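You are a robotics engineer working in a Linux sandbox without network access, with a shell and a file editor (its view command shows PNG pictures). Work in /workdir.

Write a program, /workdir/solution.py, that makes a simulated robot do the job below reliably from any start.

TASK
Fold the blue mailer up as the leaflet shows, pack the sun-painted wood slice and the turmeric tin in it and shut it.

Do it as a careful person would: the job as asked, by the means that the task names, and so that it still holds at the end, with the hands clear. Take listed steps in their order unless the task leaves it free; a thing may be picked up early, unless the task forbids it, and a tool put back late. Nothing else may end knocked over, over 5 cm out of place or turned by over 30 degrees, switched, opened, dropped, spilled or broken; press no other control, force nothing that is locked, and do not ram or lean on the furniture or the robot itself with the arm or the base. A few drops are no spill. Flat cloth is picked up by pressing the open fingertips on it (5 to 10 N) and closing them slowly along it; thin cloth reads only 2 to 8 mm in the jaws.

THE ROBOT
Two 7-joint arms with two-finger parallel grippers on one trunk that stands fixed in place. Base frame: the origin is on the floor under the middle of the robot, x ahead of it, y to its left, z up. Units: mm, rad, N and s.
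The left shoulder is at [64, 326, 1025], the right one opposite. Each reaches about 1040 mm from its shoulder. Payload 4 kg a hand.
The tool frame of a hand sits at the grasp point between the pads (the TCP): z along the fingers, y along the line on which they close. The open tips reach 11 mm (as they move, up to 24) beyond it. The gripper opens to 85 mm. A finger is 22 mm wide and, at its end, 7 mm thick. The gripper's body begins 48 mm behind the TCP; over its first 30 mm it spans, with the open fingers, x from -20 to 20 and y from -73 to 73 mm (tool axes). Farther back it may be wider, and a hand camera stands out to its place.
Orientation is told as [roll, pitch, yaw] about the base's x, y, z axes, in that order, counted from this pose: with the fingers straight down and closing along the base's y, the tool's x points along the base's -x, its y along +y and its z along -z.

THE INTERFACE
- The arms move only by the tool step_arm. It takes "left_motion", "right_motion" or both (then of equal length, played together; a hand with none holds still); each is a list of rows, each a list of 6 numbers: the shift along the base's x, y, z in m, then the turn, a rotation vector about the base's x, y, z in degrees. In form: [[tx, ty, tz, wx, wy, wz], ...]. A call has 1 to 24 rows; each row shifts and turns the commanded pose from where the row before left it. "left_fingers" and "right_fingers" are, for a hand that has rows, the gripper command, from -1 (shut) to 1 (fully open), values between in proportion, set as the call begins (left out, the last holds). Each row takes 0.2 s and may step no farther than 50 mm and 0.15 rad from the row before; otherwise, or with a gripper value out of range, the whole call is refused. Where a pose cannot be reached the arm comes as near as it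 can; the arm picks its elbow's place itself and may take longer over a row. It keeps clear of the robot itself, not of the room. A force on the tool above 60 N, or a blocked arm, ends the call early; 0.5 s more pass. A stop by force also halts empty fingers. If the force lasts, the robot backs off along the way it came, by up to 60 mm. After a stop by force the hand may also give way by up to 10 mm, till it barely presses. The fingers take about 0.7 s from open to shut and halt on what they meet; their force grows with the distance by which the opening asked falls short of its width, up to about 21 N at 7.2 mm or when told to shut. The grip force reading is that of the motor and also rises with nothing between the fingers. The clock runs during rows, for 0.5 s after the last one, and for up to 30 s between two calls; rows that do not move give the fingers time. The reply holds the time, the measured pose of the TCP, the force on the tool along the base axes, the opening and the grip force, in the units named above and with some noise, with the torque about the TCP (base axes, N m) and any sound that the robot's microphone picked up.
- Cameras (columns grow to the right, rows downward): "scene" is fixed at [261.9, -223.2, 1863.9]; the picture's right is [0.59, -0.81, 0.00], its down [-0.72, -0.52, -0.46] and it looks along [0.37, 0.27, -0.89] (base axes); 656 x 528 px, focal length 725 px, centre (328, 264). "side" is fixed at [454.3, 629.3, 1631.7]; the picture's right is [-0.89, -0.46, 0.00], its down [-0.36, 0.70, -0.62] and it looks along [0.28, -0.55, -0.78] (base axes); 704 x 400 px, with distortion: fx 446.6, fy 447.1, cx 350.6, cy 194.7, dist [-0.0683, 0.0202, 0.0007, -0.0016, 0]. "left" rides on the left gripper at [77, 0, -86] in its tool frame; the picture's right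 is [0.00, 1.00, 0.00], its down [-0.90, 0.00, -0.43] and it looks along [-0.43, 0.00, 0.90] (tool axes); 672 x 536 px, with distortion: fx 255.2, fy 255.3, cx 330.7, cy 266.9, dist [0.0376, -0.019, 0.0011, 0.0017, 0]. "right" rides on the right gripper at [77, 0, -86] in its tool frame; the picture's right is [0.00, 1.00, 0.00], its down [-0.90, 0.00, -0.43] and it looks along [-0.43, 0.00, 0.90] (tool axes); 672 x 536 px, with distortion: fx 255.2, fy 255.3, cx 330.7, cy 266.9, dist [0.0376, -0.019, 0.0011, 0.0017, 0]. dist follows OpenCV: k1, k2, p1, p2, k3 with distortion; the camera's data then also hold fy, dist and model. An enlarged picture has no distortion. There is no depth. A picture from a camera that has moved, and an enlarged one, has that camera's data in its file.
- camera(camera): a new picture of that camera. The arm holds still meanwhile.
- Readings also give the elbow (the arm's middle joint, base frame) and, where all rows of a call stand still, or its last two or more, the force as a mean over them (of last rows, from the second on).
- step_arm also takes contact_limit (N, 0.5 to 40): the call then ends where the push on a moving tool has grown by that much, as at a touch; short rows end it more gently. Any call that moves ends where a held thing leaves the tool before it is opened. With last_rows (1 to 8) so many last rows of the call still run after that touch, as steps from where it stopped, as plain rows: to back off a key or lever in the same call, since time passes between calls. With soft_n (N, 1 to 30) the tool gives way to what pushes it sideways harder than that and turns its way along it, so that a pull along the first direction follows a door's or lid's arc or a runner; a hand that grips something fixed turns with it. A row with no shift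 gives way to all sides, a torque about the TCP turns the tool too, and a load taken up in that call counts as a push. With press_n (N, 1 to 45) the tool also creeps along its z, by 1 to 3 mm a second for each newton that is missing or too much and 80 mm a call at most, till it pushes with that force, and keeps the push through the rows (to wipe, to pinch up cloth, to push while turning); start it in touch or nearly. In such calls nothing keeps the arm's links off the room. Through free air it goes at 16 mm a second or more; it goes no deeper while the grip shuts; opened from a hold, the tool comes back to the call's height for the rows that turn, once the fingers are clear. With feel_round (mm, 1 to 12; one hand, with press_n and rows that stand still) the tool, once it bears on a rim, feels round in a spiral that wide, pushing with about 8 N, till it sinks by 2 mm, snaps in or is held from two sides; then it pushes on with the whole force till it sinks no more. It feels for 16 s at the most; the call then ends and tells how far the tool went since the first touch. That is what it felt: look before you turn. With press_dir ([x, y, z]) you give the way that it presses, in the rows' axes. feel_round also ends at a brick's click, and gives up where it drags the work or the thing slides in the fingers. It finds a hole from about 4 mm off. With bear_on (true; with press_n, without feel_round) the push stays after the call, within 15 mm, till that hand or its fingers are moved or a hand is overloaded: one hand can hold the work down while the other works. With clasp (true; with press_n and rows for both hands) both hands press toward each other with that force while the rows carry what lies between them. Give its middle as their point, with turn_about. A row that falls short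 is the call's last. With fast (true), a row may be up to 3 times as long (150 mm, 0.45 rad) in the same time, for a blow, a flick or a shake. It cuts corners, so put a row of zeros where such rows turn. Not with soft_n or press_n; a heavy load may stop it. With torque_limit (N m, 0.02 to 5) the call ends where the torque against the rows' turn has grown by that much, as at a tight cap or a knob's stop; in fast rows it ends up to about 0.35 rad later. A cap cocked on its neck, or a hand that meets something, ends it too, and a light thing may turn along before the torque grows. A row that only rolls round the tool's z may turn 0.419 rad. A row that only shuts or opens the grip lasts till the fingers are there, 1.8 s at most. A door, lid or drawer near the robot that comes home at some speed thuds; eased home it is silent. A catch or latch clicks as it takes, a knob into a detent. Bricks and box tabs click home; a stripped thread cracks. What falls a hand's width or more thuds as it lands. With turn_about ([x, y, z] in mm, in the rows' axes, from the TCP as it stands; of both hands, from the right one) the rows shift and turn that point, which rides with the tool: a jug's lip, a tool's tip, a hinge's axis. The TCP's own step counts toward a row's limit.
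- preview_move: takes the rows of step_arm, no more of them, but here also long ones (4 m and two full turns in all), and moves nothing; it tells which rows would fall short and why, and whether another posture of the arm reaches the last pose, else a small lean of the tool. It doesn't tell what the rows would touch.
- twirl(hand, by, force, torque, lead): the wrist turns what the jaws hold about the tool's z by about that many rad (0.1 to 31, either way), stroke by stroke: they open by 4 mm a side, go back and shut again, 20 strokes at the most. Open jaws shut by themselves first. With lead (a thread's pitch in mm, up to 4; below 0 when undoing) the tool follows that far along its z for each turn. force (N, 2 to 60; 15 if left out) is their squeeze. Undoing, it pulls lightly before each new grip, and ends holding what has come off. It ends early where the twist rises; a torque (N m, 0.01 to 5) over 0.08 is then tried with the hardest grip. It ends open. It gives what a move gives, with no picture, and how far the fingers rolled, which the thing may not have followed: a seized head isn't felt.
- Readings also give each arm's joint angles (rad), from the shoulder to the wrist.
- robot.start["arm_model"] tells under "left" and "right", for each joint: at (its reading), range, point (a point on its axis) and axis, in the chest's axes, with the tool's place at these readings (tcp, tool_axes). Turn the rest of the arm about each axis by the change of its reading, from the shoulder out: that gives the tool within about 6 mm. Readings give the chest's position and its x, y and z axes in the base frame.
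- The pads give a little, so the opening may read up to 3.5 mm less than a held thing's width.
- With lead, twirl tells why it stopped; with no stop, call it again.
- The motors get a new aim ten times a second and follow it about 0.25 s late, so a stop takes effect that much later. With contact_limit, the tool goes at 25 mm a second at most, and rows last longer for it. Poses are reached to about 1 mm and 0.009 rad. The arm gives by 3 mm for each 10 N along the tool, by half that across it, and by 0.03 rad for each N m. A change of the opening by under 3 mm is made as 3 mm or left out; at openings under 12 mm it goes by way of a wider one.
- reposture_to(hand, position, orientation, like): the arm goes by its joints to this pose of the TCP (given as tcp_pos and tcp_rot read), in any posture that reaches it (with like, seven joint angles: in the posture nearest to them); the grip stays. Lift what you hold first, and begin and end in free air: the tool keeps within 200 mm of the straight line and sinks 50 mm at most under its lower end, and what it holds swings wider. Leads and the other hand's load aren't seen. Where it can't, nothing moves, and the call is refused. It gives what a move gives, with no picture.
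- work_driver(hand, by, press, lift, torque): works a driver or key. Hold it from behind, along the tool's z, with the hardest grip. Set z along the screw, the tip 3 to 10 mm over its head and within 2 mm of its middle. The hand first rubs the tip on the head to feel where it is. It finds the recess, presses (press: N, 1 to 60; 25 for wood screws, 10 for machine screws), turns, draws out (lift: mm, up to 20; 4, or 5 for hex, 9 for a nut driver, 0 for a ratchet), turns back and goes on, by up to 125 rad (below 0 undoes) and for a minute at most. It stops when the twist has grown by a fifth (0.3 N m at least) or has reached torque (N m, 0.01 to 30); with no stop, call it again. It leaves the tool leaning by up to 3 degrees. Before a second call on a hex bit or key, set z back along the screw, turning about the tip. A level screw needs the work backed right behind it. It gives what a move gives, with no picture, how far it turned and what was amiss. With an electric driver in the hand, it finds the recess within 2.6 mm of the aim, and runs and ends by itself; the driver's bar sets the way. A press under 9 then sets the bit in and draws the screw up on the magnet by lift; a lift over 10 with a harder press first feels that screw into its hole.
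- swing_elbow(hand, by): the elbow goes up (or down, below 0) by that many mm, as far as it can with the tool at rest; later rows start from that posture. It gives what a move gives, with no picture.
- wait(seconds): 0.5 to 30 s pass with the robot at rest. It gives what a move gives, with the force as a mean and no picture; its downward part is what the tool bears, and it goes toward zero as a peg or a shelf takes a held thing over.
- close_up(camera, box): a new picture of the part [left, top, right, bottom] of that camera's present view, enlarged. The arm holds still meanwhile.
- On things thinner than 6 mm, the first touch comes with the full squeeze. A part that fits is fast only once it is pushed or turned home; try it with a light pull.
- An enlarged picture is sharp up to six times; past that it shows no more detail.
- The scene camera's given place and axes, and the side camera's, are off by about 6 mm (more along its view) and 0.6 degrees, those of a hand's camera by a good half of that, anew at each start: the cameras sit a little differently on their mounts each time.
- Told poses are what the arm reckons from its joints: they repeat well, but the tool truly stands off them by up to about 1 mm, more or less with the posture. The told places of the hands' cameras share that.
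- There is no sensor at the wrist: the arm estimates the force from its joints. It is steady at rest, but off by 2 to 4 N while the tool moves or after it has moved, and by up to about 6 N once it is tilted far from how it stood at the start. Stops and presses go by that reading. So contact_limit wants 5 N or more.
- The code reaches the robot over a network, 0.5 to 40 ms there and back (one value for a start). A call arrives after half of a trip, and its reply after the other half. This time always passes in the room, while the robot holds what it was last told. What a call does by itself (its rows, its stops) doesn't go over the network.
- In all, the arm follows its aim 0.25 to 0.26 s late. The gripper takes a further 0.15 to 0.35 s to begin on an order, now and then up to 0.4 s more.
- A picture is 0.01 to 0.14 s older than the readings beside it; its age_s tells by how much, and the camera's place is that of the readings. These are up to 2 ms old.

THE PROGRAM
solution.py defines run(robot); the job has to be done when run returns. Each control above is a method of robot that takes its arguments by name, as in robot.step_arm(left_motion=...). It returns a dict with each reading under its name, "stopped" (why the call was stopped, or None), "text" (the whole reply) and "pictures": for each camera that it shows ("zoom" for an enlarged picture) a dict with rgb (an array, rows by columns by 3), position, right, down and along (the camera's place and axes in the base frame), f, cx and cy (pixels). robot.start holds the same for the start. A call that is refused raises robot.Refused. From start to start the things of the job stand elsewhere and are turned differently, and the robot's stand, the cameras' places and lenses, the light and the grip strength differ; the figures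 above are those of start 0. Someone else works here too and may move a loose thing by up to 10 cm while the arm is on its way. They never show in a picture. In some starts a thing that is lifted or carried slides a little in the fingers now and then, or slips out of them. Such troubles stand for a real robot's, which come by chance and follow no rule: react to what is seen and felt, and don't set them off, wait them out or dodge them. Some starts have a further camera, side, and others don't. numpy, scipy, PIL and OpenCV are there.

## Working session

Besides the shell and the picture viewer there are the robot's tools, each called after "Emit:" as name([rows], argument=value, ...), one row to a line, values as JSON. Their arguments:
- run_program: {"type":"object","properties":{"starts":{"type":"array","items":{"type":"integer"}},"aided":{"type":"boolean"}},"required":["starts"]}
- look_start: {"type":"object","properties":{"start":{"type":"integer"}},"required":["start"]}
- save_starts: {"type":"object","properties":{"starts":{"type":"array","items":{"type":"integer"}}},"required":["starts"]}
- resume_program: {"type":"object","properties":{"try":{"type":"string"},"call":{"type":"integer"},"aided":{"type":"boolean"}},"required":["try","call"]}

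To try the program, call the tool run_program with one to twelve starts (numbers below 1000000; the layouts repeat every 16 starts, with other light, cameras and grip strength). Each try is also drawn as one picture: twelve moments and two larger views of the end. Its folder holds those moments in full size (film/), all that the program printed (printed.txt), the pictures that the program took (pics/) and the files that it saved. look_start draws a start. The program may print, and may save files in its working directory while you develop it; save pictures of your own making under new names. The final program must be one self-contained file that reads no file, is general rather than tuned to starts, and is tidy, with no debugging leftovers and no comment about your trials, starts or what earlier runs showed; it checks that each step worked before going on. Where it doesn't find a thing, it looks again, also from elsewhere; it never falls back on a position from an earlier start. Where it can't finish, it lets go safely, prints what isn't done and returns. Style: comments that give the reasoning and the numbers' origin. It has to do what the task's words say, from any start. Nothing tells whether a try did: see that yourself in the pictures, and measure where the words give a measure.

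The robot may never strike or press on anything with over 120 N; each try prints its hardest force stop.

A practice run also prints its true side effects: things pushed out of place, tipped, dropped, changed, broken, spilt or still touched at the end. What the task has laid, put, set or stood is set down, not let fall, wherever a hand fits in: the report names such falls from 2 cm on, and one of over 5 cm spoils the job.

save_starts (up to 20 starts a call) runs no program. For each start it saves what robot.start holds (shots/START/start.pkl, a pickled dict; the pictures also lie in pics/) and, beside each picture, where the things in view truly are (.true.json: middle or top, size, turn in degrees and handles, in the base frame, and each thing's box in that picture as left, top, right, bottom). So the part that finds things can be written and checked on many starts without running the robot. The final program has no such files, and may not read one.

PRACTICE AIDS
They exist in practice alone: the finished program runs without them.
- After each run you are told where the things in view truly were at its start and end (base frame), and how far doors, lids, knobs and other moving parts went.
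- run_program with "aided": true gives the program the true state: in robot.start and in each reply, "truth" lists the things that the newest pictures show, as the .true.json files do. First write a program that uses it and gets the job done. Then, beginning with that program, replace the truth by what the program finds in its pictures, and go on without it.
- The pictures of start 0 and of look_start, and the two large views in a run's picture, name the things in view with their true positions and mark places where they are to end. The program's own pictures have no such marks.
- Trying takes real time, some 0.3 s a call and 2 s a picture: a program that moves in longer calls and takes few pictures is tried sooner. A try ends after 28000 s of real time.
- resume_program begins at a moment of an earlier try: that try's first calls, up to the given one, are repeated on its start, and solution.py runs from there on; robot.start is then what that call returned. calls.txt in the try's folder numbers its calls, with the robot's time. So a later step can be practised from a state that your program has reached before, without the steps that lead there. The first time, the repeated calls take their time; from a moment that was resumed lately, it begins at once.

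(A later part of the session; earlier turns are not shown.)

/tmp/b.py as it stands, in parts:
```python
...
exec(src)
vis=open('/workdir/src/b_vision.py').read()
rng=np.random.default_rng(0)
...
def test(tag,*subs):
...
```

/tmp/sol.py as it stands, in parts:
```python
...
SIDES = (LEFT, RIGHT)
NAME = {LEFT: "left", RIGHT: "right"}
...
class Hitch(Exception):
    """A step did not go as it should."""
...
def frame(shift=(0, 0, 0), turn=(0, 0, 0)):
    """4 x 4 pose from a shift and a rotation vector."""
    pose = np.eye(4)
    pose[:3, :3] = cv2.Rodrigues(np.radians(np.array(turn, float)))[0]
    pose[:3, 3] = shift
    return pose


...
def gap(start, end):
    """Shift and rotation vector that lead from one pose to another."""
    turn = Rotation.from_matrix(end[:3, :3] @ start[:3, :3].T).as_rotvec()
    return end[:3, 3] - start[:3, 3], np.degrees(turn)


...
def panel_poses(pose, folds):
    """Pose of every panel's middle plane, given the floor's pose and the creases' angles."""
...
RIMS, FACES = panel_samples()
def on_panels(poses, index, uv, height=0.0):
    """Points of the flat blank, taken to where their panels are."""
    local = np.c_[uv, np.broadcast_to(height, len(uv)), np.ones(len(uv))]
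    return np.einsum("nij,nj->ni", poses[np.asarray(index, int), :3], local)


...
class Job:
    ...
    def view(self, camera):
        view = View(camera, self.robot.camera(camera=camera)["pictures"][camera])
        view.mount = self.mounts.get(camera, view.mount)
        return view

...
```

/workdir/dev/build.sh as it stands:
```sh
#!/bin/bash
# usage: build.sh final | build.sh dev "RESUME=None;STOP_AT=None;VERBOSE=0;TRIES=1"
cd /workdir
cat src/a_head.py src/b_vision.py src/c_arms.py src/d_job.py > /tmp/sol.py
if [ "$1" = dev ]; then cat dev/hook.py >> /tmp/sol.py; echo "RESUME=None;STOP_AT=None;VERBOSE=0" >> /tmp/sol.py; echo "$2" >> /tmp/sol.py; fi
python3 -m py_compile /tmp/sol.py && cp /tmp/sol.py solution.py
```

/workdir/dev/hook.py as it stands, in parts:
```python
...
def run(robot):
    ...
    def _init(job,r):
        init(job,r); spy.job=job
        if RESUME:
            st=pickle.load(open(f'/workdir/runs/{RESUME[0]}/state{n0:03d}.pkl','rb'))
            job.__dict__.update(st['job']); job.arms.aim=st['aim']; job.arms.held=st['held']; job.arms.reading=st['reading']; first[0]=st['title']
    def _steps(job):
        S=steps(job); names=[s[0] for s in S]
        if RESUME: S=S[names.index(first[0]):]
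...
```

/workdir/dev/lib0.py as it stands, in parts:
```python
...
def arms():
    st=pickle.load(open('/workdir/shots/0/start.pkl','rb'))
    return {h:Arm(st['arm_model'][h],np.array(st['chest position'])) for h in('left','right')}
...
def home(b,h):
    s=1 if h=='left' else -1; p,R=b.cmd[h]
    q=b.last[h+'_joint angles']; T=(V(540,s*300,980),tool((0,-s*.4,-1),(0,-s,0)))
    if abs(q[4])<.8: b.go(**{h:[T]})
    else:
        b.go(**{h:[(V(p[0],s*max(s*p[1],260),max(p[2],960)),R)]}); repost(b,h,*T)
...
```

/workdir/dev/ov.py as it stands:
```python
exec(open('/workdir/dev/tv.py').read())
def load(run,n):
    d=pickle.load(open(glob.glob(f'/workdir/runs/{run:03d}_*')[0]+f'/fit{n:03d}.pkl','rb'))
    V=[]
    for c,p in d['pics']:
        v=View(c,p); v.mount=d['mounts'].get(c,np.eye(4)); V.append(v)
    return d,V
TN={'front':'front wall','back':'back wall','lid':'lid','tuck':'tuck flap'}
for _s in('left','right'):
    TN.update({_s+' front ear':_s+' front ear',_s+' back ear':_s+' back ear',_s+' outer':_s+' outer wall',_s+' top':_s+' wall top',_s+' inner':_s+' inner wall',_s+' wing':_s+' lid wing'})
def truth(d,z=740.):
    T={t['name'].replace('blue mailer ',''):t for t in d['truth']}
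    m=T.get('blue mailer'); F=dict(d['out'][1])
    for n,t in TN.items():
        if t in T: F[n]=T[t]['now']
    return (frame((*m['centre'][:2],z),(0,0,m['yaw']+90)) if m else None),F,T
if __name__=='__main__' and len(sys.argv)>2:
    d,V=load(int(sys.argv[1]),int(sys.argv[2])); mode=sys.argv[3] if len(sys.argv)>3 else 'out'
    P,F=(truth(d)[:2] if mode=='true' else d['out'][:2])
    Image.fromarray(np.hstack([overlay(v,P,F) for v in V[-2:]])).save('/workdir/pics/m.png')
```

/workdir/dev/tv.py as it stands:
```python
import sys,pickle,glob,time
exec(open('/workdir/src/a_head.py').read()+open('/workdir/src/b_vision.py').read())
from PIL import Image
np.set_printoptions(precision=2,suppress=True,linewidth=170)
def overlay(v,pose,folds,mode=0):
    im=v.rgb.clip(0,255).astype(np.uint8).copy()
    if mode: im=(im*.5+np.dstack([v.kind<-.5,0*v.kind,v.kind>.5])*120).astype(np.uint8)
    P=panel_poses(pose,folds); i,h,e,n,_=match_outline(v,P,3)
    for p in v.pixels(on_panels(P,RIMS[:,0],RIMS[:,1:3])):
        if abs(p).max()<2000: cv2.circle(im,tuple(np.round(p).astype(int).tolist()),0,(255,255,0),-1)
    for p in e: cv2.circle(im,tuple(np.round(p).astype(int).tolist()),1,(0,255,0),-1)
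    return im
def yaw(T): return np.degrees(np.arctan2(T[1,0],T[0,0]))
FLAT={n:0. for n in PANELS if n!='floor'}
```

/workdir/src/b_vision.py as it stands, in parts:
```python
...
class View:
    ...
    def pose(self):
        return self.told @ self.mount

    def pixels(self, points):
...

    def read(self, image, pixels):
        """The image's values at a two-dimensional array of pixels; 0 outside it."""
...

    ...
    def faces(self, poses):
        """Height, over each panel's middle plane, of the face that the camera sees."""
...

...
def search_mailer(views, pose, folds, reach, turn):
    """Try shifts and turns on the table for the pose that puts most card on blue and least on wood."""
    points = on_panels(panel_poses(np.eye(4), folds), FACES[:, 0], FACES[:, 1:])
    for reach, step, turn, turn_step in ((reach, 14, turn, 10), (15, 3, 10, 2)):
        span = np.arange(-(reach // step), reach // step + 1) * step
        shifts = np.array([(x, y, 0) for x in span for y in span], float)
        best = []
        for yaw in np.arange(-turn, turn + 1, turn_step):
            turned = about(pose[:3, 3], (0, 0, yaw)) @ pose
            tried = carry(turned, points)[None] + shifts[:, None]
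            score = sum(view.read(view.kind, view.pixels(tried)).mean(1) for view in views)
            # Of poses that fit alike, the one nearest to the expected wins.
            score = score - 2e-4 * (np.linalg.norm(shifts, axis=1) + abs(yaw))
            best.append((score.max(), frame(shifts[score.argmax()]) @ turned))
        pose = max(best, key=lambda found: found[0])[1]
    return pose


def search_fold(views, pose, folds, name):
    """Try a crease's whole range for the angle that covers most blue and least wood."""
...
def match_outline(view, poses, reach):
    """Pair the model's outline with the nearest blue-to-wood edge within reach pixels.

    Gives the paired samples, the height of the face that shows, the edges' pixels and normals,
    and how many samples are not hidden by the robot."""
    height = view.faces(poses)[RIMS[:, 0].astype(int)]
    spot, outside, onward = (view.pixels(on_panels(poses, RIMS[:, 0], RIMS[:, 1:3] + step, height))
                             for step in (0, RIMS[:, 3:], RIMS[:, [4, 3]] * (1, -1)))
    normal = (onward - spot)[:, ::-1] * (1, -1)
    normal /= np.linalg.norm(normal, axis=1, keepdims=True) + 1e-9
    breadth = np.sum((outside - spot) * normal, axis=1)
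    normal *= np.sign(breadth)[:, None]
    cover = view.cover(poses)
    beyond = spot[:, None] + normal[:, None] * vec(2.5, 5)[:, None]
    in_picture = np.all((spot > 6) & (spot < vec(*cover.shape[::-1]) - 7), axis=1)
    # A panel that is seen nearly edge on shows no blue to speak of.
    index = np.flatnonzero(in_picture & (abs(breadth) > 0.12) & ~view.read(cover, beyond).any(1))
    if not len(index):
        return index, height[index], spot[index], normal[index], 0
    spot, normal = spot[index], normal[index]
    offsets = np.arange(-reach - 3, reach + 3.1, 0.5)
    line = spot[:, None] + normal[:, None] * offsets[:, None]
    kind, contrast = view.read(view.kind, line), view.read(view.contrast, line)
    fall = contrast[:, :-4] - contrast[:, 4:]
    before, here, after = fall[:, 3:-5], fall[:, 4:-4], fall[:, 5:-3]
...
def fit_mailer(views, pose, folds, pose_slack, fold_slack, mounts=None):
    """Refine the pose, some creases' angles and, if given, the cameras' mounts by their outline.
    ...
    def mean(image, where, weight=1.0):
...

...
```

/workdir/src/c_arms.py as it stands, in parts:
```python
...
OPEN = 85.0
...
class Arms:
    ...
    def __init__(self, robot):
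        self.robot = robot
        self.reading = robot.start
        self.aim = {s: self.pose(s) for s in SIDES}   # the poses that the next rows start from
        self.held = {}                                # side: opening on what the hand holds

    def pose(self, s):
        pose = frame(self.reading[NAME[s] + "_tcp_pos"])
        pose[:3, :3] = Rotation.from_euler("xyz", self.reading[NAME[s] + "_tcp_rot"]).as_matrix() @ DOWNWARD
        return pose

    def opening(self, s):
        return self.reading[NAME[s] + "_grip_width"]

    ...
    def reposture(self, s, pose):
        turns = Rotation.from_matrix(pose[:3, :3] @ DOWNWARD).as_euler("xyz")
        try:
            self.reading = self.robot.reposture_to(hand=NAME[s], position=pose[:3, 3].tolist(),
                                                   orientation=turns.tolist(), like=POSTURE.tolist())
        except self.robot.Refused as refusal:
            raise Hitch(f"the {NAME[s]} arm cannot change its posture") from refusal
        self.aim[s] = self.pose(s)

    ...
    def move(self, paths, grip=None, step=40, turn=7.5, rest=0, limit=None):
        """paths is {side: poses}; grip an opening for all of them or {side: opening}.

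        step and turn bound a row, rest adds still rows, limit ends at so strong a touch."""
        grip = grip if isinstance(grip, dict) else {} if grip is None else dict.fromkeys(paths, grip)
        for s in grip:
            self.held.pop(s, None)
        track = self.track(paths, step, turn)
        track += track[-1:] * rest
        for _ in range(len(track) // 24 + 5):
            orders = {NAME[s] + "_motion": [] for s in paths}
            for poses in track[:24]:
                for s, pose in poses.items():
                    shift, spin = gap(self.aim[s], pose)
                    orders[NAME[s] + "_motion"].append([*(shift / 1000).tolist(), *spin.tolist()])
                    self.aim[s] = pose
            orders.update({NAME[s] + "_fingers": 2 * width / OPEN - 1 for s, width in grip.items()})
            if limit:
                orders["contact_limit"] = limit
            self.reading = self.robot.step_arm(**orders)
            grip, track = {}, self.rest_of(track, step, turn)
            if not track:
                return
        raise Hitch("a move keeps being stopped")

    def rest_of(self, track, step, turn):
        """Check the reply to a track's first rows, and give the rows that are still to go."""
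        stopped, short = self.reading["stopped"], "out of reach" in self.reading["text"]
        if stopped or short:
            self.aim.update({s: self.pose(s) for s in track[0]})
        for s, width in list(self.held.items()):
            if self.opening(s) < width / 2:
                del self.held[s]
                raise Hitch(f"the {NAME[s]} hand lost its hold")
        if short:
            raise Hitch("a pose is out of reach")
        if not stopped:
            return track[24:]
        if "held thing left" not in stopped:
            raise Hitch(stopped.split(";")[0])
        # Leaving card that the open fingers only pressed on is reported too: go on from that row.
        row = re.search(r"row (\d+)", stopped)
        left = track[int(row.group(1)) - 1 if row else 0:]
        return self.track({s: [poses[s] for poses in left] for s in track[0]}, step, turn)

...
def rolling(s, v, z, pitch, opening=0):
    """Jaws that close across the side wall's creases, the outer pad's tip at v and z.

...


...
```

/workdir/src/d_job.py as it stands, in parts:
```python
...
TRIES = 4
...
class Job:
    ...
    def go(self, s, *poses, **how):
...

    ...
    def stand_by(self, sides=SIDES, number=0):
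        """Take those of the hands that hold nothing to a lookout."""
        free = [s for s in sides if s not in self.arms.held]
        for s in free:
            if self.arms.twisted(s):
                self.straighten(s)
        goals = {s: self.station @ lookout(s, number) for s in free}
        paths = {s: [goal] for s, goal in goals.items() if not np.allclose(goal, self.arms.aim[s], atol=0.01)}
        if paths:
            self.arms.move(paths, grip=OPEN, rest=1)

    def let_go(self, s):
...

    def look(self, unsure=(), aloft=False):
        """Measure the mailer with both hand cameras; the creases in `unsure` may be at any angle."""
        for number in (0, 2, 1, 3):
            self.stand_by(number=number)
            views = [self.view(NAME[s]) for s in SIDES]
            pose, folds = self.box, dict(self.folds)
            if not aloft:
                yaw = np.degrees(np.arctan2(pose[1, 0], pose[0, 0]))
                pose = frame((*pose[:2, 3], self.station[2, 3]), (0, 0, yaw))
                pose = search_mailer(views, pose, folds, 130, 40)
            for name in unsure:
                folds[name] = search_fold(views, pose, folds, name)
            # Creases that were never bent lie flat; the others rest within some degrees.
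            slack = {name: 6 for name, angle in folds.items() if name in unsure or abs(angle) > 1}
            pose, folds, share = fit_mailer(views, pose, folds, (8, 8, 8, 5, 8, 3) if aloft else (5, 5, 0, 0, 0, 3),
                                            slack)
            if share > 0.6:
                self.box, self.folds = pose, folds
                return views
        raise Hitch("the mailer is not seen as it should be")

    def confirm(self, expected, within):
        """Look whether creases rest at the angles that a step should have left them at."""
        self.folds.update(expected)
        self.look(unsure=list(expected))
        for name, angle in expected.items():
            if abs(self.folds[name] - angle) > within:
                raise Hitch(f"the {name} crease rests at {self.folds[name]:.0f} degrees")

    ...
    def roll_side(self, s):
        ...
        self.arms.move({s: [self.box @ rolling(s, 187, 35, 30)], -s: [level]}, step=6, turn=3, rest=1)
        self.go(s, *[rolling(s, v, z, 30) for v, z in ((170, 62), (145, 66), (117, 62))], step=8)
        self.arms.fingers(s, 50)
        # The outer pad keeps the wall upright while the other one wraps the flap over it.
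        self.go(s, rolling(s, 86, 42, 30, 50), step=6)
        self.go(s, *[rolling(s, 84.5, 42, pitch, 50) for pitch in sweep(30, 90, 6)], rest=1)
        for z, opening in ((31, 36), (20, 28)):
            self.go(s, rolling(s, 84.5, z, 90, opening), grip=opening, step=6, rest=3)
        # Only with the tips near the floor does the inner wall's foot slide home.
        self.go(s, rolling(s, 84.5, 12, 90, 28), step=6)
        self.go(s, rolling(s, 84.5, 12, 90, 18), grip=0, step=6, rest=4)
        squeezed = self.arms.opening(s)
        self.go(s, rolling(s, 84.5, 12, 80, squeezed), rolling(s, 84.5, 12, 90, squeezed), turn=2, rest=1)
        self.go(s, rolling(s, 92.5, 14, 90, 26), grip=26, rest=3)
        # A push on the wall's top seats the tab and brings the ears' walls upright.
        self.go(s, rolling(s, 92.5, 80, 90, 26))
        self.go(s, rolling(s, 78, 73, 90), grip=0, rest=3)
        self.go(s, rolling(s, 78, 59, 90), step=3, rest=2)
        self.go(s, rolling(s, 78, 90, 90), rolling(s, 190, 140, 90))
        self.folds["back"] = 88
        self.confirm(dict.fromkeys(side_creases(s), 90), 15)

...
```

View /workdir/pics/m.png

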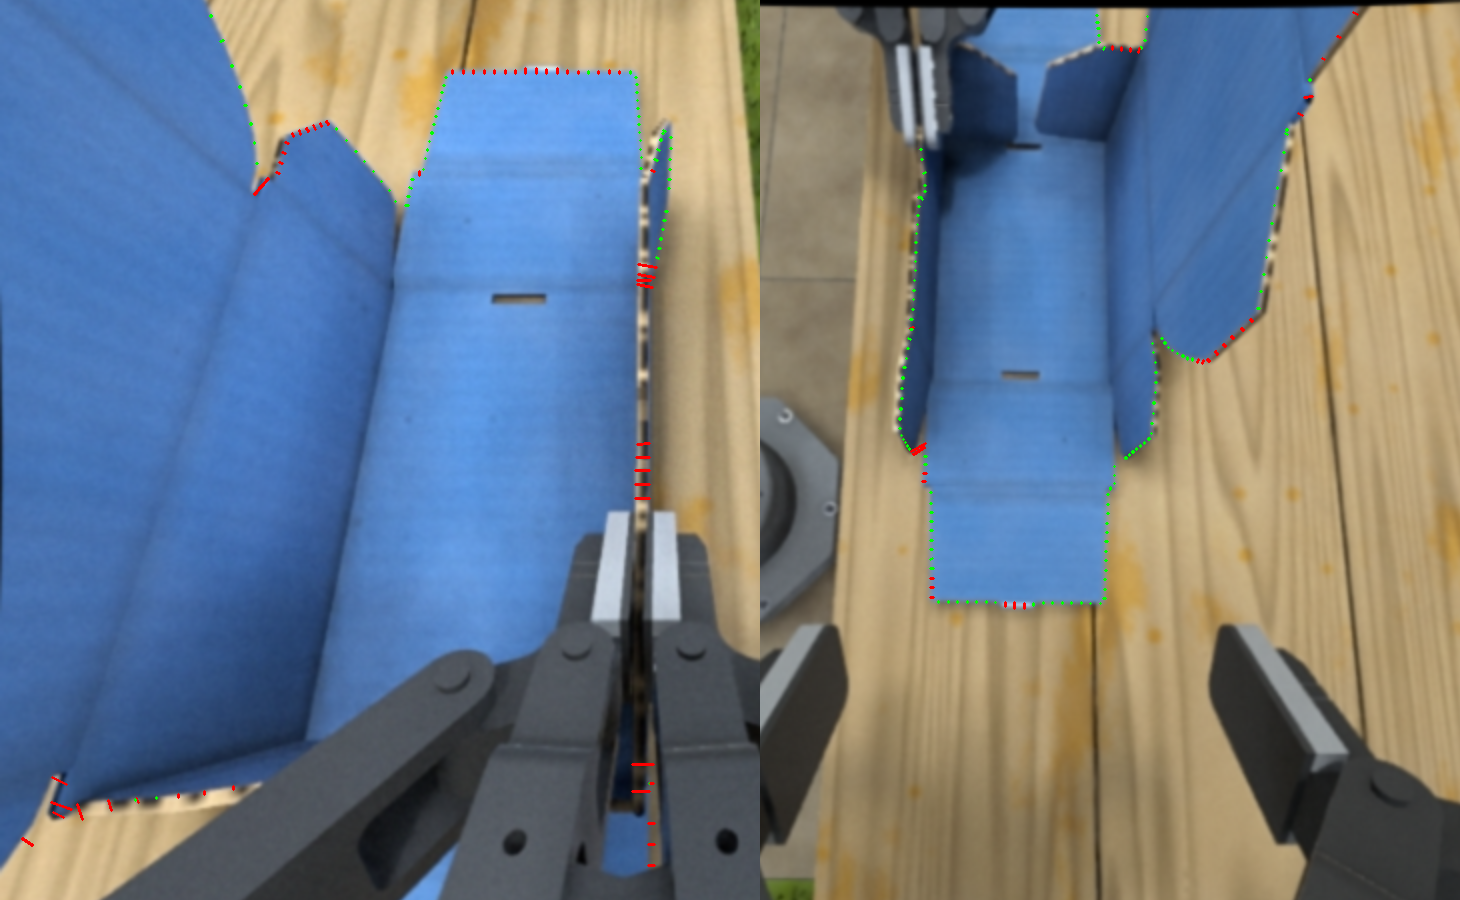

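```bash
cd /workdir; python3 - <<'E'
p='src/b_vision.py'; s=open(p).read()
s=s.replace('''    height = view.faces(poses)[RIMS[:, 0].astype(int)]
    spot, outside''','''    panel = RIMS[:, 0].astype(int)
    height = view.faces(poses)[panel]
    ray = on_panels(poses, panel, RIMS[:, 1:3]) - view.pose[:3, 3]
    facing = abs(np.sum(ray * poses[panel, :3, 2], axis=1)) / np.linalg.norm(ray, axis=1)
    spot, outside''')
s=s.replace("view.pixels(on_panels(poses, RIMS[:, 0], RIMS[:, 1:3] + step, height))","view.pixels(on_panels(poses, panel, RIMS[:, 1:3] + step, height))")
s=s.replace('''    breadth = np.sum((outside - spot) * normal, axis=1)
    normal *= np.sign(breadth)[:, None]
''','''    normal *= np.sign(np.sum((outside - spot) * normal, axis=1))[:, None]
''')
s=s.replace('''    # A panel that is seen nearly edge on shows no blue to speak of.
    index = np.flatnonzero(in_picture & (abs(breadth) > 0.12) &''','''    # A panel that is seen nearly edge on shows its brown cut edge rather than a blue face.
    index = np.flatnonzero(in_picture & (facing > 0.15) &''')
open(p,'w').write(s)
E
cat >> /tmp/b.py <<'E'
test('f.25',("facing > 0.15","facing > 0.25"))
test('f.25 long',("facing > 0.15","facing > 0.25"),(S,"(20, 16, 16, 12, 12, 8, 8, 6, 6, 4, 4, 3, 3)"))
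E
python3 /tmp/b.py
```

```text
base rms [1.35 0.59 0.55] max [3.55 1.33 1.26] q 0.77 0.56 t 0.05
long rms [1.59 0.64 0.6 ] max [3.85 1.42 1.34] q 0.78 0.56 t 0.09
soft rms [1.77 0.57 0.67] max [3.78 0.93 1.3 ] q 0.78 0.59 t 0.05
soft long rms [1.87 0.57 0.7 ] max [3.97 0.92 1.35] q 0.79 0.71 t 0.09
soft long 24 rms [1.87 0.58 0.7 ] max [3.97 0.92 1.35] q 0.79 0.71 t 0.09
soft1 long 24 rms [1.97 0.57 0.73] max [3.96 0.89 1.32] q 0.8 0.7 t 0.09
f.25 rms [0.8  0.57 0.38] max [1.72 1.16 0.67] q 0.78 0.7 t 0.04
f.25 long rms [0.9  0.54 0.4 ] max [1.75 1.23 0.69] q 0.78 0.69 t 0.07
```

```bash
cd /workdir; sed -i 's/facing > 0.15/facing > 0.25/' src/b_vision.py; cat > /tmp/c.py <<'E'
exec(open('/workdir/dev/ov.py').read().split("if __name__")[0])
d,V=load(34,153); P,F,T=truth(d); P=frame((1.2,.7,.6))@P
P0=P.copy()
P,F,q=fit_mailer(V,P@frame((4,0,0)),F,*d['slack']); print(P[:3,3]-P0[:3,3],yaw(P)-yaw(P0),q)
out=[]
for v in V:
    im=cv2.resize(v.rgb.clip(0,255).astype(np.uint8),None,fx=2,fy=2)
    Ps=panel_poses(P,F); i,h,e,n,c=match_outline(v,Ps,8); print(len(i),c)
    sp=v.pixels(on_panels(Ps,RIMS[i,0],RIMS[i,1:3],h))
    for a,b in zip(sp,e):
        m=np.linalg.norm(a-b); c=(0,255,0) if m<1.5 else (255,0,0)
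        cv2.line(im,tuple(np.round(a*2+.5).astype(int).tolist()),tuple(np.round(b*2+.5).astype(int).tolist()),c,2)
    out.append(im)
Image.fromarray(np.hstack([out[0][100:1000,:760],out[1][:900,400:1100]])).resize((1095,675)).save('/workdir/pics/m.png')
for n in (94,102,121,134,153):
    d,V=load(34,n); P,F,T=truth(d); P=frame((1.2,.7,.6))@P
    for v in V:
        o=fit_mailer([v],P@frame((3,-3,0),(0,0,1)),F,*d['slack']); print(n,v.camera,o[0][:2,3]-P[:2,3],round(yaw(o[0])-yaw(P),1),round(o[2],2))
E
python3 /tmp/c.py
```

```text
[ 0.55 -0.66  0.  ] -0.505905487154989 0.7547169811320755
117 120
153 153
94 left [-1.02 -0.74] -0.5 0.91
94 right [-0.28  0.35] 0.0 0.96
102 left [ 0.66 -0.51] 0.1 0.98
102 right [1.13 1.64] 0.5 0.78
121 left [ 0.15 -0.28] 0.1 0.97
121 right [1.51 2.36] 0.6 0.74
134 left [ 1.42 -1.65] -0.4 0.81
134 right [-0.04  0.81] -0.3 0.96
153 left [ 0.8 -2.3] -0.4 0.69
153 right [-0.3  -0.17] -0.3 0.95
```

View /workdir/pics/m.png

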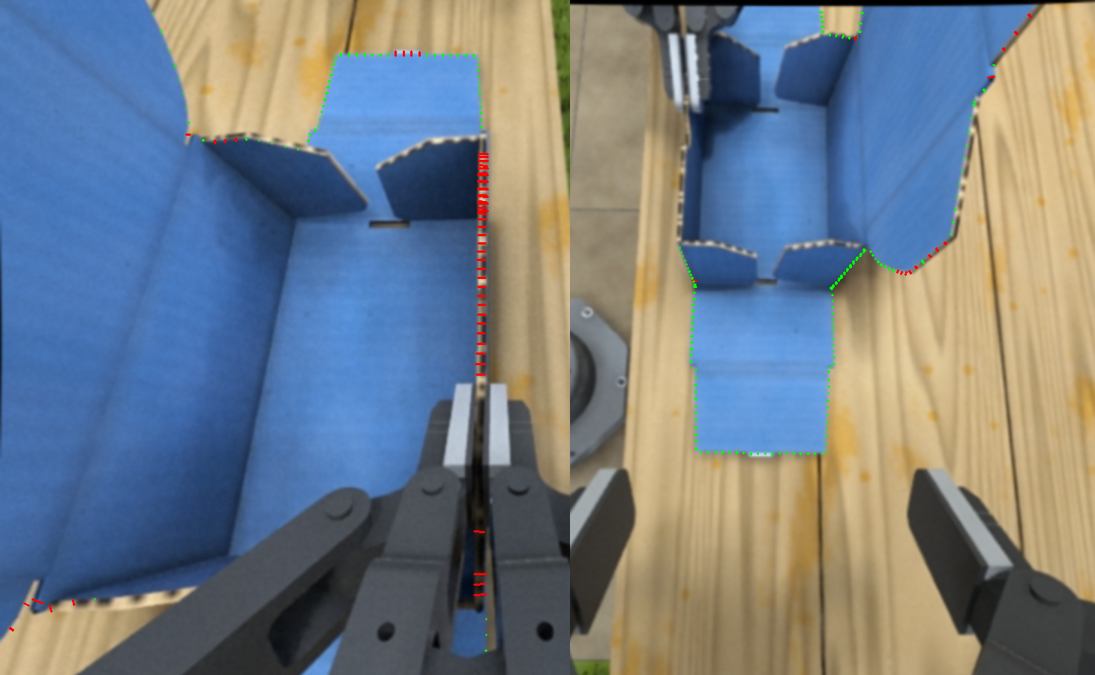

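```bash
cd /workdir; awk '/==== \[0\]/,/==== \[94\]/' runs/034_start0/log.txt | grep -vE "camera|THING" | sed -E 's/ q=\[[^]]*\]//g; s/ +/ /g' | cut -c1-150; python3 - <<'E'
exec(open('/workdir/dev/ov.py').read().split("if __name__")[0])
d,V=load(34,69); print(d['out'][0][:3,3],gap(np.eye(4),d['out'][0])[1],d['start'][0][:3,3],gap(np.eye(4),d['start'][0])[1]); print(truth(d)[2]['blue mailer'])
for v in V:
    o=fit_mailer([v],*d['start'],*d['slack']); print(v.camera,o[0][:3,3],gap(np.eye(4),o[0])[1],o[2],o[1]['front'])
E
```

```text
==== [0] finding the mailer and the things real=0
[1] 8s survey:746 l d=[ 95.1 77.7 -58. ] F=[1 0 1] w=85.3 | box=622,9,1 slice=[696 347 748] c tin=[ 814 -197 748] 
[2] 21s survey:746 r d=[234.8 196.6 -42. ] F=[-1 0 -2] w=85.3 | box=622,9,1 
[3] 23s stand_by:659 l d=[-0.6 -0.6 -0.8] F=[1 1 0] w=85.3 r d=[-0.1 0.4 -0.6] F=[0 2 0] w=85.3 | box=622,9,1 
[6] 25s stand_by:659 l d=[-0.6 -0.3 0.2] F=[3 0 0] w=85.3 r d=[-0.3 0.1 0.3] F=[ 0 1 -2] w=85.3 | box=622,9,1 
[9] 28s stand_by:659 l d=[-0.2 0.7 1. ] F=[ 2 0 -1] w=85.3 r d=[-0. -0.5 0.6] F=[-2 1 -1] w=85.3 | box=622,9,1 
[12] 30s stand_by:659 l d=[-0.2 -0.1 -0.1] F=[0 1 0] w=85.3 r d=[0. 0.4 0.2] F=[-2 0 -2] w=85.3 | box=622,9,1 
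[14] FIT q=0.99 [623.2 9.1 740.6] 0.8 err=[1.2 0.1] -0.2 
==== [14] making room round the blank real=51
[15] 35s pick_up:789 r d=[-0.8 0.4 0.2] F=[-1 1 0] w=85.3 | box=622,9,1 
[17] 36s pick_up:789 r d=[-0.9 -0.4 0. ] F=[ 0 2 -2] w=85.3 | box=622,9,1 
[19] 38s pick_up:797 r d=[-0.3 0.2 -1. ] F=[-2 0 -2] w=85.3 | box=622,9,1 
[20] 40s pick_up:798 r d=[-0.4 0.1 -0.8] F=[-2 1 -2] w=52.4 | box=622,9,1 
[21] 43s park:809 r d=[-0.3 -0.2 -0.3] F=[0 0 0] w=52.4 | box=622,9,1 c tin=[ 742 -373 761] 
[22] 44s park:811 r d=[ 0. -0.3 -0.6] F=[ 0 1 -1] w=52.4 | box=622,9,1 c tin=[ 742 -373 749] 
[23] 45s park:812 r d=[ 0. -0.3 -0.6] F=[ 0 1 -1] w=85.3 | box=622,9,1 
[24] 47s park:813 r d=[-0.6 -0.6 -0.4] F=[-1 0 -1] w=85.3 | box=622,9,1 
[25] 49s stand_by:659 r d=[ 0.4 -0.3 0.2] F=[-1 0 -1] w=85.3 | box=622,9,1 
==== [25] folding the front wall real=86
[26] 50s stand_by:659 l d=[-0.3 -0.3 0.9] F=[1 2 0] w=85.3 | box=622,9,1 
[28] FIT q=0.99 [623.4 9. 740.6] 0.8 err=[1.4 0. ] -0.2 
[29] 53s slide_to_edge:897 l d=[-0. -0.7 0.7] F=[3 0 0] w=0.0 r d=[-0.2 0.5 0.1] F=[ 0 0 -1] w=0.0 | box=622,9,1 
[30] 54s slide_to_edge:898 l d=[ 0.1 -0.7 0.7] F=[1 0 3] w=0.0 r d=[0.2 1.3 1.2] F=[-1 0 2] w=0.0 | box=622,9,1 
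[31] 56s slide_to_edge:899 l d=[-0. -0.2 0.8] F=[2 3 0] w=0.0 r d=[-0.5 -0. 1.4] F=[-2 -2 4] w=0.0 | box=622,8,1 
[32] 58s slide_to_edge:903 l d=[ 0.2 -0.3 0.8] F=[3 2 0] w=0.0 r d=[0.2 0.1 1.3] F=[ 0 -1 2] w=0.0 | box=567,-1,0 
[33] 60s slide_to_edge:905 l d=[-0.4 -0.9 -0.2] F=[ 2 1 -1] w=0.0 r d=[-0.6 0.5 0.5] F=[ 0 0 -1] w=0.0 | box=566,-1,0 
[34] 60s slide_to_edge:906 l d=[-0.1 -0.2 0.1] F=[ 2 3 -1] w=0.0 r d=[-0.1 0.9 0.5] F=[ 0 0 -1] w=0.0 | box=566,-1,0 
[35] 62s stand_by:659 l d=[ 0.3 -0.1 0.4] F=[ 1 0 -1] w=85.3 r d=[-0.3 0.3 0.4] F=[-2 1 -2] w=85.3 | box=566,-1,0 
[37] FIT q=0.99 [568. -0.4 740.6] -0.4 err=[2. 0.6] -0.4 
[38] 65s scoop_front:913 l d=[-0.6 -1. 0.3] F=[0 2 1] w=68.3 r d=[-0.3 1. 0.2] F=[-3 0 -2] w=58.3 | box=566,-1,0 
[39] 67s scoop_front:916 l d=[ 2.8 -3.4 9.3] F=[ 2 0 15] w=70.5 | box=566,-1,0 
[40] 69s scoop_front:917 r d=[-0.7 0.5 0.4] F=[-3 0 -3] w=58.3 | box=566,-1,0 
[41] 72s scoop_front:918 r d=[-2.3 1.2 0.4] F=[-6 -2 -3] w=59.7 | box=566,-1,0 front=47 
[42] 74s scoop_front:919 r d=[1.3 2.4 0.1] F=[-2 3 -1] w=3.2 | box=569,0,0 
[43] 75s scoop_front:921 r d=[ 1.3 2.3 -0. ] F=[-2 3 -1] w=3.2 | box=569,0,0 
[44] 76s scoop_front:922 l d=[-0.3 -0.5 -1.9] F=[ 2 2 -2] w=67.5 | box=568,-1,1,tilt1 STOP stopped in row 5 (left hand): the held thing left the tool;
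[45] 77s scoop_front:922 l d=[-0.4 -0.4 0.6] F=[ 1 2 -2] w=67.5 | box=568,-1,0,tilt1 
[46] 79s scoop_front:923 l d=[ 0.4 -0.8 0.4] F=[ 0 1 -1] w=67.5 | box=569,-1,0,tilt1 
[47] 83s fold_front:941 l d=[0.3 0.2 0. ] F=[ 1 1 -1] w=0.0 | box=569,-2,0,tilt1 
[48] 89s fold_front:942 r d=[0.3 1.9 1.4] F=[-1 3 2] w=3.2 | box=569,-2,-1 front=136 lfe=-2 rfe=-2 
[49] 90s fold_front:944 l d=[ 0.3 -0.6 -0.5] F=[1 2 0] w=0.0 | box=568,-2,-1 
[50] 92s fold_front:945 l d=[-0.2 0.3 0.7] F=[1 0 4] w=0.0 | box=568,-3,-1 
[51] 93s fold_front:946 r d=[0.2 1.7 0.9] F=[-2 2 -1] w=12.7 | box=568,-3,-1 lfe=-3 
[52] 96s fold_front:947 r d=[0.5 1.7 0.6] F=[-2 2 -1] w=12.7 | box=569,-3,-1 rfe=-4 
[53] 97s fold_front:948 l d=[ 1.5 -1.3 8. ] F=[ 0 2 14] w=0.0 | box=573,-3,-1 front=143 lfe=-12 rfe=-12 
[54] 99s fold_front:949 l d=[ 5.1 -2.3 13. ] F=[ 4 1 19] w=0.0 | box=573,-3,-1 front=147 lfe=-21 rfe=-21 
[55] 100s fold_front:949 l d=[ 9.4 -3.4 15.9] F=[ 9 -2 22] w=0.0 | box=573,-3,-1 front=149 lfe=-28 rfe=-28 
[56] 101s fold_front:949 l d=[ 9.7 -3.4 17.2] F=[10 -3 23] w=0.0 | box=567,-3,-2 front=151 lfe=-33 rfe=-33 
[57] 103s fold_front:950 l d=[ 0. 1.3 -0.6] F=[ 2 1 -1] w=0.0 | box=565,-2,-2 front=88 lfe=-13 rfe=-13 
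[58] 104s fold_front:951 l d=[ 0.1 1. -0.6] F=[1 0 0] w=0.0 | box=565,-2,-2 
[59] 107s stand_by:659 l d=[ 0. 0.9 -0.8] F=[0 2 0] w=85.3 r d=[0.6 1.3 0.9] F=[-2 0 -2] w=85.3 | box=565,-2,-2 
[61] FIT q=0.98 [566.4 -0.8 740.6] -2.4 err=[1.4 1.2] -0.4 front=88 lfe=-13 rfe=-14
==== [61] folding the back wall real=256
[62] 109s pinch:927 r d=[-0.8 1.2 0.4] F=[-1 1 -2] w=39.7 | box=565,-2,-2 
[63] 110s pinch:928 r d=[ 0.3 1.5 -0. ] F=[-3 1 -2] w=39.7 | box=565,-2,-2 
[64] 112s pinch:929 r d=[0.5 1.3 0.5] F=[-2 0 -1] w=39.7 | box=565,-2,-2 
[65] 114s pinch:930 r d=[0.7 0.9 0.4] F=[-2 0 -1] w=2.7 | box=567,-2,-2 
[66] 116s fold_back:960 r d=[0.5 0.9 0.8] F=[-3 0 -2] w=3.2 | box=567,-1,-2,tilt1 front=54 
[67] 119s fold_back:963 r d=[0.8 0.7 0.6] F=[-3 0 -2] w=3.2 | box=587,-2,20,tilt15 front=51 
[69] FIT q=0.95 [588.9 -0.4 779.1] 20.2 err=[1.9 1.6] 0.2 front=51 lfe=-14 rfe=-13
[70] 122s pinch:927 l d=[-0.9 1.2 -0.1] F=[1 2 0] w=40.0 | box=587,-2,20,tilt15 
[71] 123s pinch:928 l d=[-0.3 1.7 -0.5] F=[ 2 2 -1] w=40.0 | box=587,-2,20,tilt15 
[72] 126s pinch:929 l d=[-0.2 1.3 -0.4] F=[2 2 0] w=40.0 | box=587,-2,20,tilt15 
[73] 127s pinch:930 l d=[-0.1 1.6 -0.6] F=[2 2 0] w=2.7 | box=587,-2,20,tilt16 
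[74] 129s fold_back:974 r d=[1. 0.6 0.7] F=[-2 0 -2] w=50.5 | box=587,-2,20,tilt16 front=69 
[75] 132s fold_back:975 r d=[1.3 1.4 1.1] F=[-3 1 -1] w=50.5 | box=587,-2,20,tilt16 
[76] 134s fold_back:977 l d=[-0.5 1.4 0.6] F=[2 2 0] w=3.2 | box=578,-5,20,tilt30 
[77] 137s fold_back:978 l d=[-0.5 1.5 0.9] F=[2 1 2] w=3.5 | box=584,-2,20,tilt1 front=75 back=49 lfe=-9 
[78] 142s fold_back:980 l d=[0.3 1.5 2.2] F=[1 3 5] w=3.5 | box=587,-1,19,tilt1 back=136 
[79] 147s fold_back:982 r d=[1.8 1.4 0.2] F=[-1 0 -1] w=0.0 | box=587,-1,19,tilt1 rbe=-2 
[80] 149s fold_back:983 r d=[2.1 0.9 1.8] F=[1 0 1] w=0.0 | box=586,-2,19 lid=2 
[81] 150s fold_back:984 l d=[-0.5 1.1 0.3] F=[0 1 0] w=12.7 | box=585,-2,19 lbe=-3 
[82] 151s fold_back:985 l d=[ 0. 1.7 -0.2] F=[ 1 1 -2] w=12.7 | box=584,-2,19 
[83] 154s fold_back:987 l d=[-0.3 1.5 0.7] F=[ 0 2 -1] w=12.7 | box=582,-3,19 
[84] 156s fold_back:988 l d=[-0.2 1.7 -0. ] F=[0 0 1] w=68.3 | box=581,-3,19 
[85] 157s fold_back:989 l d=[ 1.9 -0.2 6.7] F=[ 2 0 11] w=69.9 | box=581,-3,19 
[86] 159s fold_back:990 r d=[4.4 2.2 9.1] F=[ 1 2 11] w=0.0 | box=581,-3,19 back=143 lid=7 lbe=-11 rbe=-11 
[87] 161s fold_back:991 r d=[ 5.3 3.3 13.1] F=[ 1 1 17] w=0.0 | box=581,-3,19 back=148 lid=10 lbe=-23 rbe=-23 
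[88] 162s fold_back:991 r d=[ 5.2 4.1 15.3] F=[ 0 1 19] w=0.0 | box=580,-3,19 back=150 lid=6 lbe=-30 rbe=-30 
[89] 166s fold_back:993 r d=[1.2 1.3 1. ] F=[-1 2 -2] w=0.0 | box=580,-3,19 lid=1 lbe=-11 rbe=-8 
[90] 167s fold_back:995 l d=[ 6.5 -20.1 -39.2] F=[ 1 1 -2] w=68.3 | box=580,-3,19 rfe=-9 STOP stopped in row 3 (left hand): the held thing left the to
[91] 168s fold_back:995 l d=[-0.2 0. 0.7] F=[ 1 2 -1] w=68.3 | box=580,-3,19 
[92] 170s stand_by:659 l d=[-0.3 -0. -0.4] F=[0 1 0] w=85.3 r d=[1.7 2.2 1.5] F=[-2 0 -2] w=84.8 | box=580,-3,19 
[94] FIT q=0.80 [581.1 -2.2 740.6] 19.0 err=[1.1 0.8] -0.0 front=75 back=86 lfe=-9 lbe=-4(-11) rfe=-10 rbe=-8
==== [94] folding the left ears real=438
[588.94  -0.43 779.12] [  2.21 -15.56  20.01] [585.35  -1.07 778.9 ] [  2.58 -14.85  19.63]
{'name': 'blue mailer', 'centre': [587.0, -2.0, 779.0], 'size': [166.0, 103.0, 3.0], 'yaw': -70.0, 'tilt': 15, 'foot_top_z': [763.0, 796.0]}
left [589.12  -0.79 779.01] [  2.04 -15.49  19.98] 0.9832402234636871 50.449336799586156
right [585.5   -0.48 780.41] [  1.68 -15.45  19.65] 0.71 50.0
```

```bash
cd /workdir; python3 - <<'E'
p='src/d_job.py'; s=open(p).read()
def rep(a,b):
    global s
    assert s.count(a)==1,a
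    s=s.replace(a,b)
rep('''        paths = {s: [goal] for s, goal in goals.items() if not np.allclose(goal, self.arms.aim[s], atol=0.01)}
        if paths:
            self.arms.move(paths, grip=OPEN, rest=1)
''','''        paths = {s: [goal] for s, goal in goals.items() if np.linalg.norm(gap(self.arms.aim[s], goal)) > 6}
        if paths:
            self.arms.move(paths, grip=OPEN, rest=1)
            self.arms.resync(paths)
''')
a=s.index('    def look(self'); b=s.index('    def confirm(')
s=s[:a]+'''    def look(self, unsure=(), aloft=False):
        """Measure the mailer with the free hands' cameras; creases in `unsure` may be at any angle."""
        def fit(pose):
            folds = dict(self.folds)
            for name in unsure:
                folds[name] = search_fold(views, pose, folds, name)
            # Creases that were never bent lie flat; the others rest within some degrees.
            slack = {name: 6 for name, angle in folds.items() if name in unsure or abs(angle) > 1}
            return fit_mailer(views, pose, folds, (8, 8, 8, 5, 8, 3) if aloft else (5, 5, 0, 0, 0, 3), slack)

        expected = self.box
        if not aloft:
            yaw = np.degrees(np.arctan2(expected[1, 0], expected[0, 0]))
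            expected = frame((*expected[:2, 3], self.station[2, 3]), (0, 0, yaw))
        for number in (0, 2, 1, 3):
            self.stand_by(number=number)
            views = [self.view(NAME[s]) for s in SIDES if s not in self.arms.held]
            pose, folds, share = fit(expected)
            if share < 0.85:
                anew = fit(pose if aloft else search_mailer(views, expected, folds, 130, 40))
                pose, folds, share = max((pose, folds, share), anew, key=lambda found: found[2])
            if share > 0.65:
                self.box, self.folds = pose, folds
                return views
        raise Hitch("the mailer is not seen as it should be")

'''+s[b:]
a=s.index('        # Only with the tips near the floor'); b=s.index("        # A push on the wall's top seats")
s=s[:a]+'''        # Only with the tips near the floor does the inner wall's foot slide home.  Dragging it
        # down and rocking it then works the tab into its slot.
        clicks = self.arms.clicks
        for _ in range(TRIES):
            self.go(s, rolling(s, 84.5, 13, 90, 28), grip=28, step=6, rest=1)
            self.go(s, rolling(s, 84.5, 13, 90, 18), grip=0, step=6, rest=4)
            squeezed = self.arms.opening(s)
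            self.go(s, rolling(s, 84.5, 8, 90, squeezed), step=2, rest=1)
            self.go(s, *[rolling(s, 84.5, 9, pitch, squeezed) for pitch in (80, 90)], turn=2, rest=1)
            if self.arms.clicks > clicks:
                break
        self.go(s, rolling(s, 92.5, 14, 90, 26), grip=26, rest=3)
'''+s[b:]
open(p,'w').write(s)
p='src/c_arms.py'; s=open(p).read()
rep('''hand holds

    def pose''','''hand holds
        self.clicks = 0                               # heard so far

    def resync(self, sides):
        """The robot's own aim drifts by some mm from the sum of the rows; in free air it is the pose."""
        self.aim.update({s: self.pose(s) for s in sides})

    def pose''')
rep("            self.aim.update({s: self.pose(s) for s in track[0]})","            self.resync(track[0])")
rep("""posture") from refusal
        self.aim[s] = self.pose(s)""","""posture") from refusal
        self.resync([s])""")
rep('''            grip, track = {}''','''            self.clicks += self.reading["text"].count("click")
            grip, track = {}''')
open(p,'w').write(s)
p='src/b_vision.py'; s=open(p).read()
rep('''    for reach, step, turn, turn_step in''','''    # Blue counts less than wood, or the pose would shrink from parts that an arm hides.
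    merits = [np.minimum(view.kind, 0.3) for view in views]
    for reach, step, turn, turn_step in''')
rep("sum(view.read(view.kind, view.pixels(tried)).mean(1) for view in views)","sum(view.read(merit, view.pixels(tried)).mean(1) for view, merit in zip(views, merits))")
rep("score - 2e-4","score - 1e-4")
open(p,'w').write(s)
E
cat > /tmp/c.py <<'E'
exec(open('/workdir/dev/ov.py').read().split("if __name__")[0])
rng=np.random.default_rng(1)
for n,cams in ((28,'lr'),(61,'lr'),(94,'lr'),(102,'l'),(121,'l'),(134,'r'),(153,'r'),(195,'lr'),(175,'r')):
    d,V=load(34,n); P,F,T=truth(d); P=frame((1.2,.7,.6))@P; V=[v for v in V if v.camera[0] in cams]
    for k in range(2):
        t=time.time(); P1=search_mailer(V,P@frame((*rng.uniform(-80,80,2),0),(0,0,rng.uniform(-25,25))),F,130,40); t=time.time()-t
        o=fit_mailer(V,P1,F,*d['slack']); print(n,cams,P1[:2,3]-P[:2,3],round(yaw(P1)-yaw(P),1),'->',o[0][:2,3]-P[:2,3],round(yaw(o[0])-yaw(P),1),round(o[2],2),round(t,1))
E
python3 /tmp/c.py; grep -n "heard" -r runs/02[69]*/printed.txt runs/02[69]*/calls.txt | head -5 | cut -c1-200
```

```text
28 lr [ 0.63 -2.9 ] 0.2 -> [ 0.19 -0.69] -0.2 0.99 0.1
28 lr [-0.7  -1.85] 0.2 -> [ 0.19 -0.68] -0.2 0.99 0.1
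61 lr [ 0.89 -1.35] 0.5 -> [0.12 0.51] -0.4 0.99 0.1
61 lr [1.87 1.18] -0.1 -> [0.13 0.51] -0.4 0.99 0.1
94 lr [-1.78 -6.24] 0.2 -> [-0.09  0.13] -0.1 0.87 0.1
94 lr [-1.97 -4.79] -0.8 -> [-0.1   0.15] -0.1 0.87 0.1
102 l [  8.55 -10.03] 2.5 -> [ 0.75 -0.56] 0.1 0.98 0.0
102 l [  9.87 -11.37] 4.0 -> [ 0.79 -0.58] 0.1 0.98 0.0
121 l [ 6.87 -6.03] 4.1 -> [ 0.21 -0.31] 0.1 0.97 0.0
121 l [ 9.3 -9.3] 3.5 -> [ 0.22 -0.34] 0.1 0.97 0.1
134 r [ 8.57 14.54] -3.8 -> [0.01 0.97] -0.3 0.95 0.1
134 r [2.27 1.08] -1.1 -> [-0.04  0.85] -0.3 0.96 0.0
153 r [9.33 9.57] -4.0 -> [-0.13 -0.04] -0.4 0.96 0.1
153 r [15.98 21.61] -8.4 -> [0.01 0.1 ] -0.4 0.95 0.1
195 lr [3.87 0.62] -1.0 -> [0.88 0.58] -0.3 0.95 0.1
195 lr [1.52 1.74] 0.7 -> [0.88 0.59] -0.3 0.95 0.1
175 r [30.67 11.14] -30.8 -> [36.48  3.15] -31.9 0.11 0.1
175 r [6.94 9.66] -2.9 -> [0.48 1.33] -0.1 0.8 0.0
runs/026_start0/printed.txt:29:[8] 62 d=[0.6, -0.9, 3.6] F=[1.0, 2.0, 8.3] w=0.0 left outer wall=90.3 left wall top=81.0 left inner wall=98.2 back wall=88.5 box=[579.0, 0.0, 742.0],0.0,0 heard: click
runs/029_start0/printed.txt:6:[6] 90 d=[-0.0, -1.5, -0.1] F=[-1.3, 1.0, 1.8] w=9.2 right outer wall=90.1 right wall top=80.1 right inner wall=100.3 box=[579.0, 0.0, 742.0],0.0,0 heard: click
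```

```bash
cd /workdir; sed -i 's/self.clicks += self.reading\["text"\].count("click")/self.clicks += bool(re.search("heard:.*click", self.reading["text"]))/' src/c_arms.py
python3 - <<'E'
p='dev/hook.py'; s=open(p).read()
s=s.replace("first[0]=st['title']\n","first[0]=st['title']\n            if PRE: exec(PRE,globals(),{'job':job})\n")
open(p,'w').write(s)
E
sed -i 's/STOP_AT=None;VERBOSE=0" >>/STOP_AT=None;VERBOSE=0;PRE=None" >>/' dev/build.sh
cat > dev/lg.sh <<'E'
#!/bin/bash
# lg.sh RUNNO [from] [to] : compact log
f=$(ls -d /workdir/runs/$(printf %03d $1)_*)/log.txt
awk -v a=${2:-0} -v b=${3:-99999} '{ if (match($0,/\[[0-9]+\]/)) n=substr($0,RSTART+1,RLENGTH-2)+0; if (n>=a && n<=b) print }' $f | grep -vE "^\[[0-9]+\] camera" | { [ -n "$Q" ] && cat || sed -E 's/ q=\[[^]]*\]//g'; } | sed -E 's/ +/ /g; s/\[ /[/g; s/ \]/]/g; s/; the commanded pose.*//; s/ [0-9]+s / /' | cut -c1-${W:-200}
E
chmod +x dev/lg.sh
dev/build.sh dev "RESUME=('034_start0',153);TRIES=2;PRE='job.arms.resync([RIGHT]);job.look()'"
```

```text
(no output)
```

Emit:
resume_program(try="034_start0", call=153, aided=true)

```text
start 0: the program ran to its end; ended at 401 s after 80 calls; force stops 0; side effects: none; picture: runs/035_start0/film.png
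truly, at the start (base frame, mm): blue mailer middle [622.0, 9.0, 741.0], turned -89.0 degrees; sun-painted wood slice middle [696.0, 347.0, 748.0], turned -61.0 degrees; blue mailer inside top [626.0, 9.0, 743.0], turned -89.0 degrees; turmeric tin middle [814.0, -197.0, 748.0], turned -102.0 degrees; blue mailer left inner wall middle [619.0, 186.0, 741.0], turned to -0.0 degrees (shut 90.0, open 0.0); blue mailer left front ear middle [541.0, 110.0, 741.0], turned to -0.0 degrees (shut 90.0, open 0.0); blue mailer left wall top middle [620.0, 154.0, 741.0], turned to -0.0 degrees (shut 90.0, open 0.0); blue mailer left outer wall middle [620.0, 122.0, 741.0], turned to -0.0 degrees (shut 90.0, open 0.0); blue mailer front wall middle [541.0, 7.0, 741.0], turned to 0.0 degrees (shut 90.0, open 0.0); blue mailer left back ear middle [700.0, 112.0, 741.0], turned to 0.0 degrees (shut 90.0, open 0.0)
truly, at the end (base frame, mm): blue mailer middle [581.0, -2.0, 741.0], turned -90.0 degrees; sun-painted wood slice middle [696.0, 347.0, 748.0], turned -61.0 degrees; blue mailer inside top [585.0, -2.0, 743.0], turned -90.0 degrees; turmeric tin middle [742.0, -374.0, 748.0], turned -115.0 degrees; blue mailer right lid wing middle [652.0, -96.0, 849.0], turned to 1.2 degrees (shut 90.0, open 0.0); blue mailer right wall top middle [580.0, -132.0, 781.0], turned to 38.5 degrees (shut 90.0, open 0.0); blue mailer left lid wing middle [654.0, 91.0, 849.0], turned to 0.4 degrees (shut 90.0, open 0.0); blue mailer left inner wall middle [582.0, 176.0, 743.0], turned to 0.3 degrees (shut 90.0, open 0.0); blue mailer right inner wall middle [580.0, -109.0, 800.0], turned to 71.8 degrees (shut 90.0, open 0.0); blue mailer left wall top middle [582.0, 144.0, 742.0], turned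 to 0.5 degrees (shut 90.0, open 0.0); blue mailer right outer wall middle [580.0, -109.0, 760.0], turned to 38.0 degrees (shut 90.0, open 0.0); blue mailer left outer wall middle [582.0, 111.0, 742.0], turned to 0.6 degrees (shut 90.0, open 0.0); blue mailer right front ear middle [550.0, -81.0, 770.0], turned to 91.5 degrees (shut 90.0, open 0.0); blue mailer left front ear middle [551.0, 78.0, 770.0], turned to 91.0 degrees (shut 90.0, open 0.0); blue mailer right back ear middle [615.0, -81.0, 773.0], turned to 91.8 degrees (shut 90.0, open 0.0); blue mailer left back ear middle [616.0, 76.0, 773.0], turned to 93.6 degrees (shut 90.0, open 0.0)
truly, parts that move: blue mailer left inner wall turns from 90 (shut) to 0 (open) degrees: -0 at the start, -0 to 0.3 on the way, 0.3 at the end; blue mailer left front ear turns from 90 (shut) to 0 (open) degrees: -0 at the start, -33.3 to 172 on the way, 91 at the end; blue mailer left wall top turns from 90 (shut) to 0 (open) degrees: -0 at the start, -0.1 to 0.5 on the way, 0.5 at the end; blue mailer left outer wall turns from 90 (shut) to 0 (open) degrees: -0 at the start, -1 to 7.2 on the way, 0.6 at the end; blue mailer front wall turns from 90 (shut) to 0 (open) degrees: 0 at the start, 0 to 150.8 on the way, 87.9 at the end; blue mailer left back ear turns from 90 (shut) to 0 (open) degrees: 0 at the start, -29.9 to 172 on the way, 93.6 at the end; blue mailer left lid wing turns from 90 (shut) to 0 (open) degrees: 0 at the start, 0 to 1 on the way, 0.4 at the end; blue mailer right inner wall turns from 90 (shut) to 0 (open) degrees: -0 at the start, -0.1 to 120.9 on the way, 71.8 at the end
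While rolling the right side: the right outer crease rests at 43 degrees.
While rolling the right side: the right outer crease rests at 39 degrees.
Not done: rolling the right side, rolling the left side, packing the wood slice, packing the turmeric tin, folding the tuck flap, folding the left wing, folding the right wing, shutting the lid.
```

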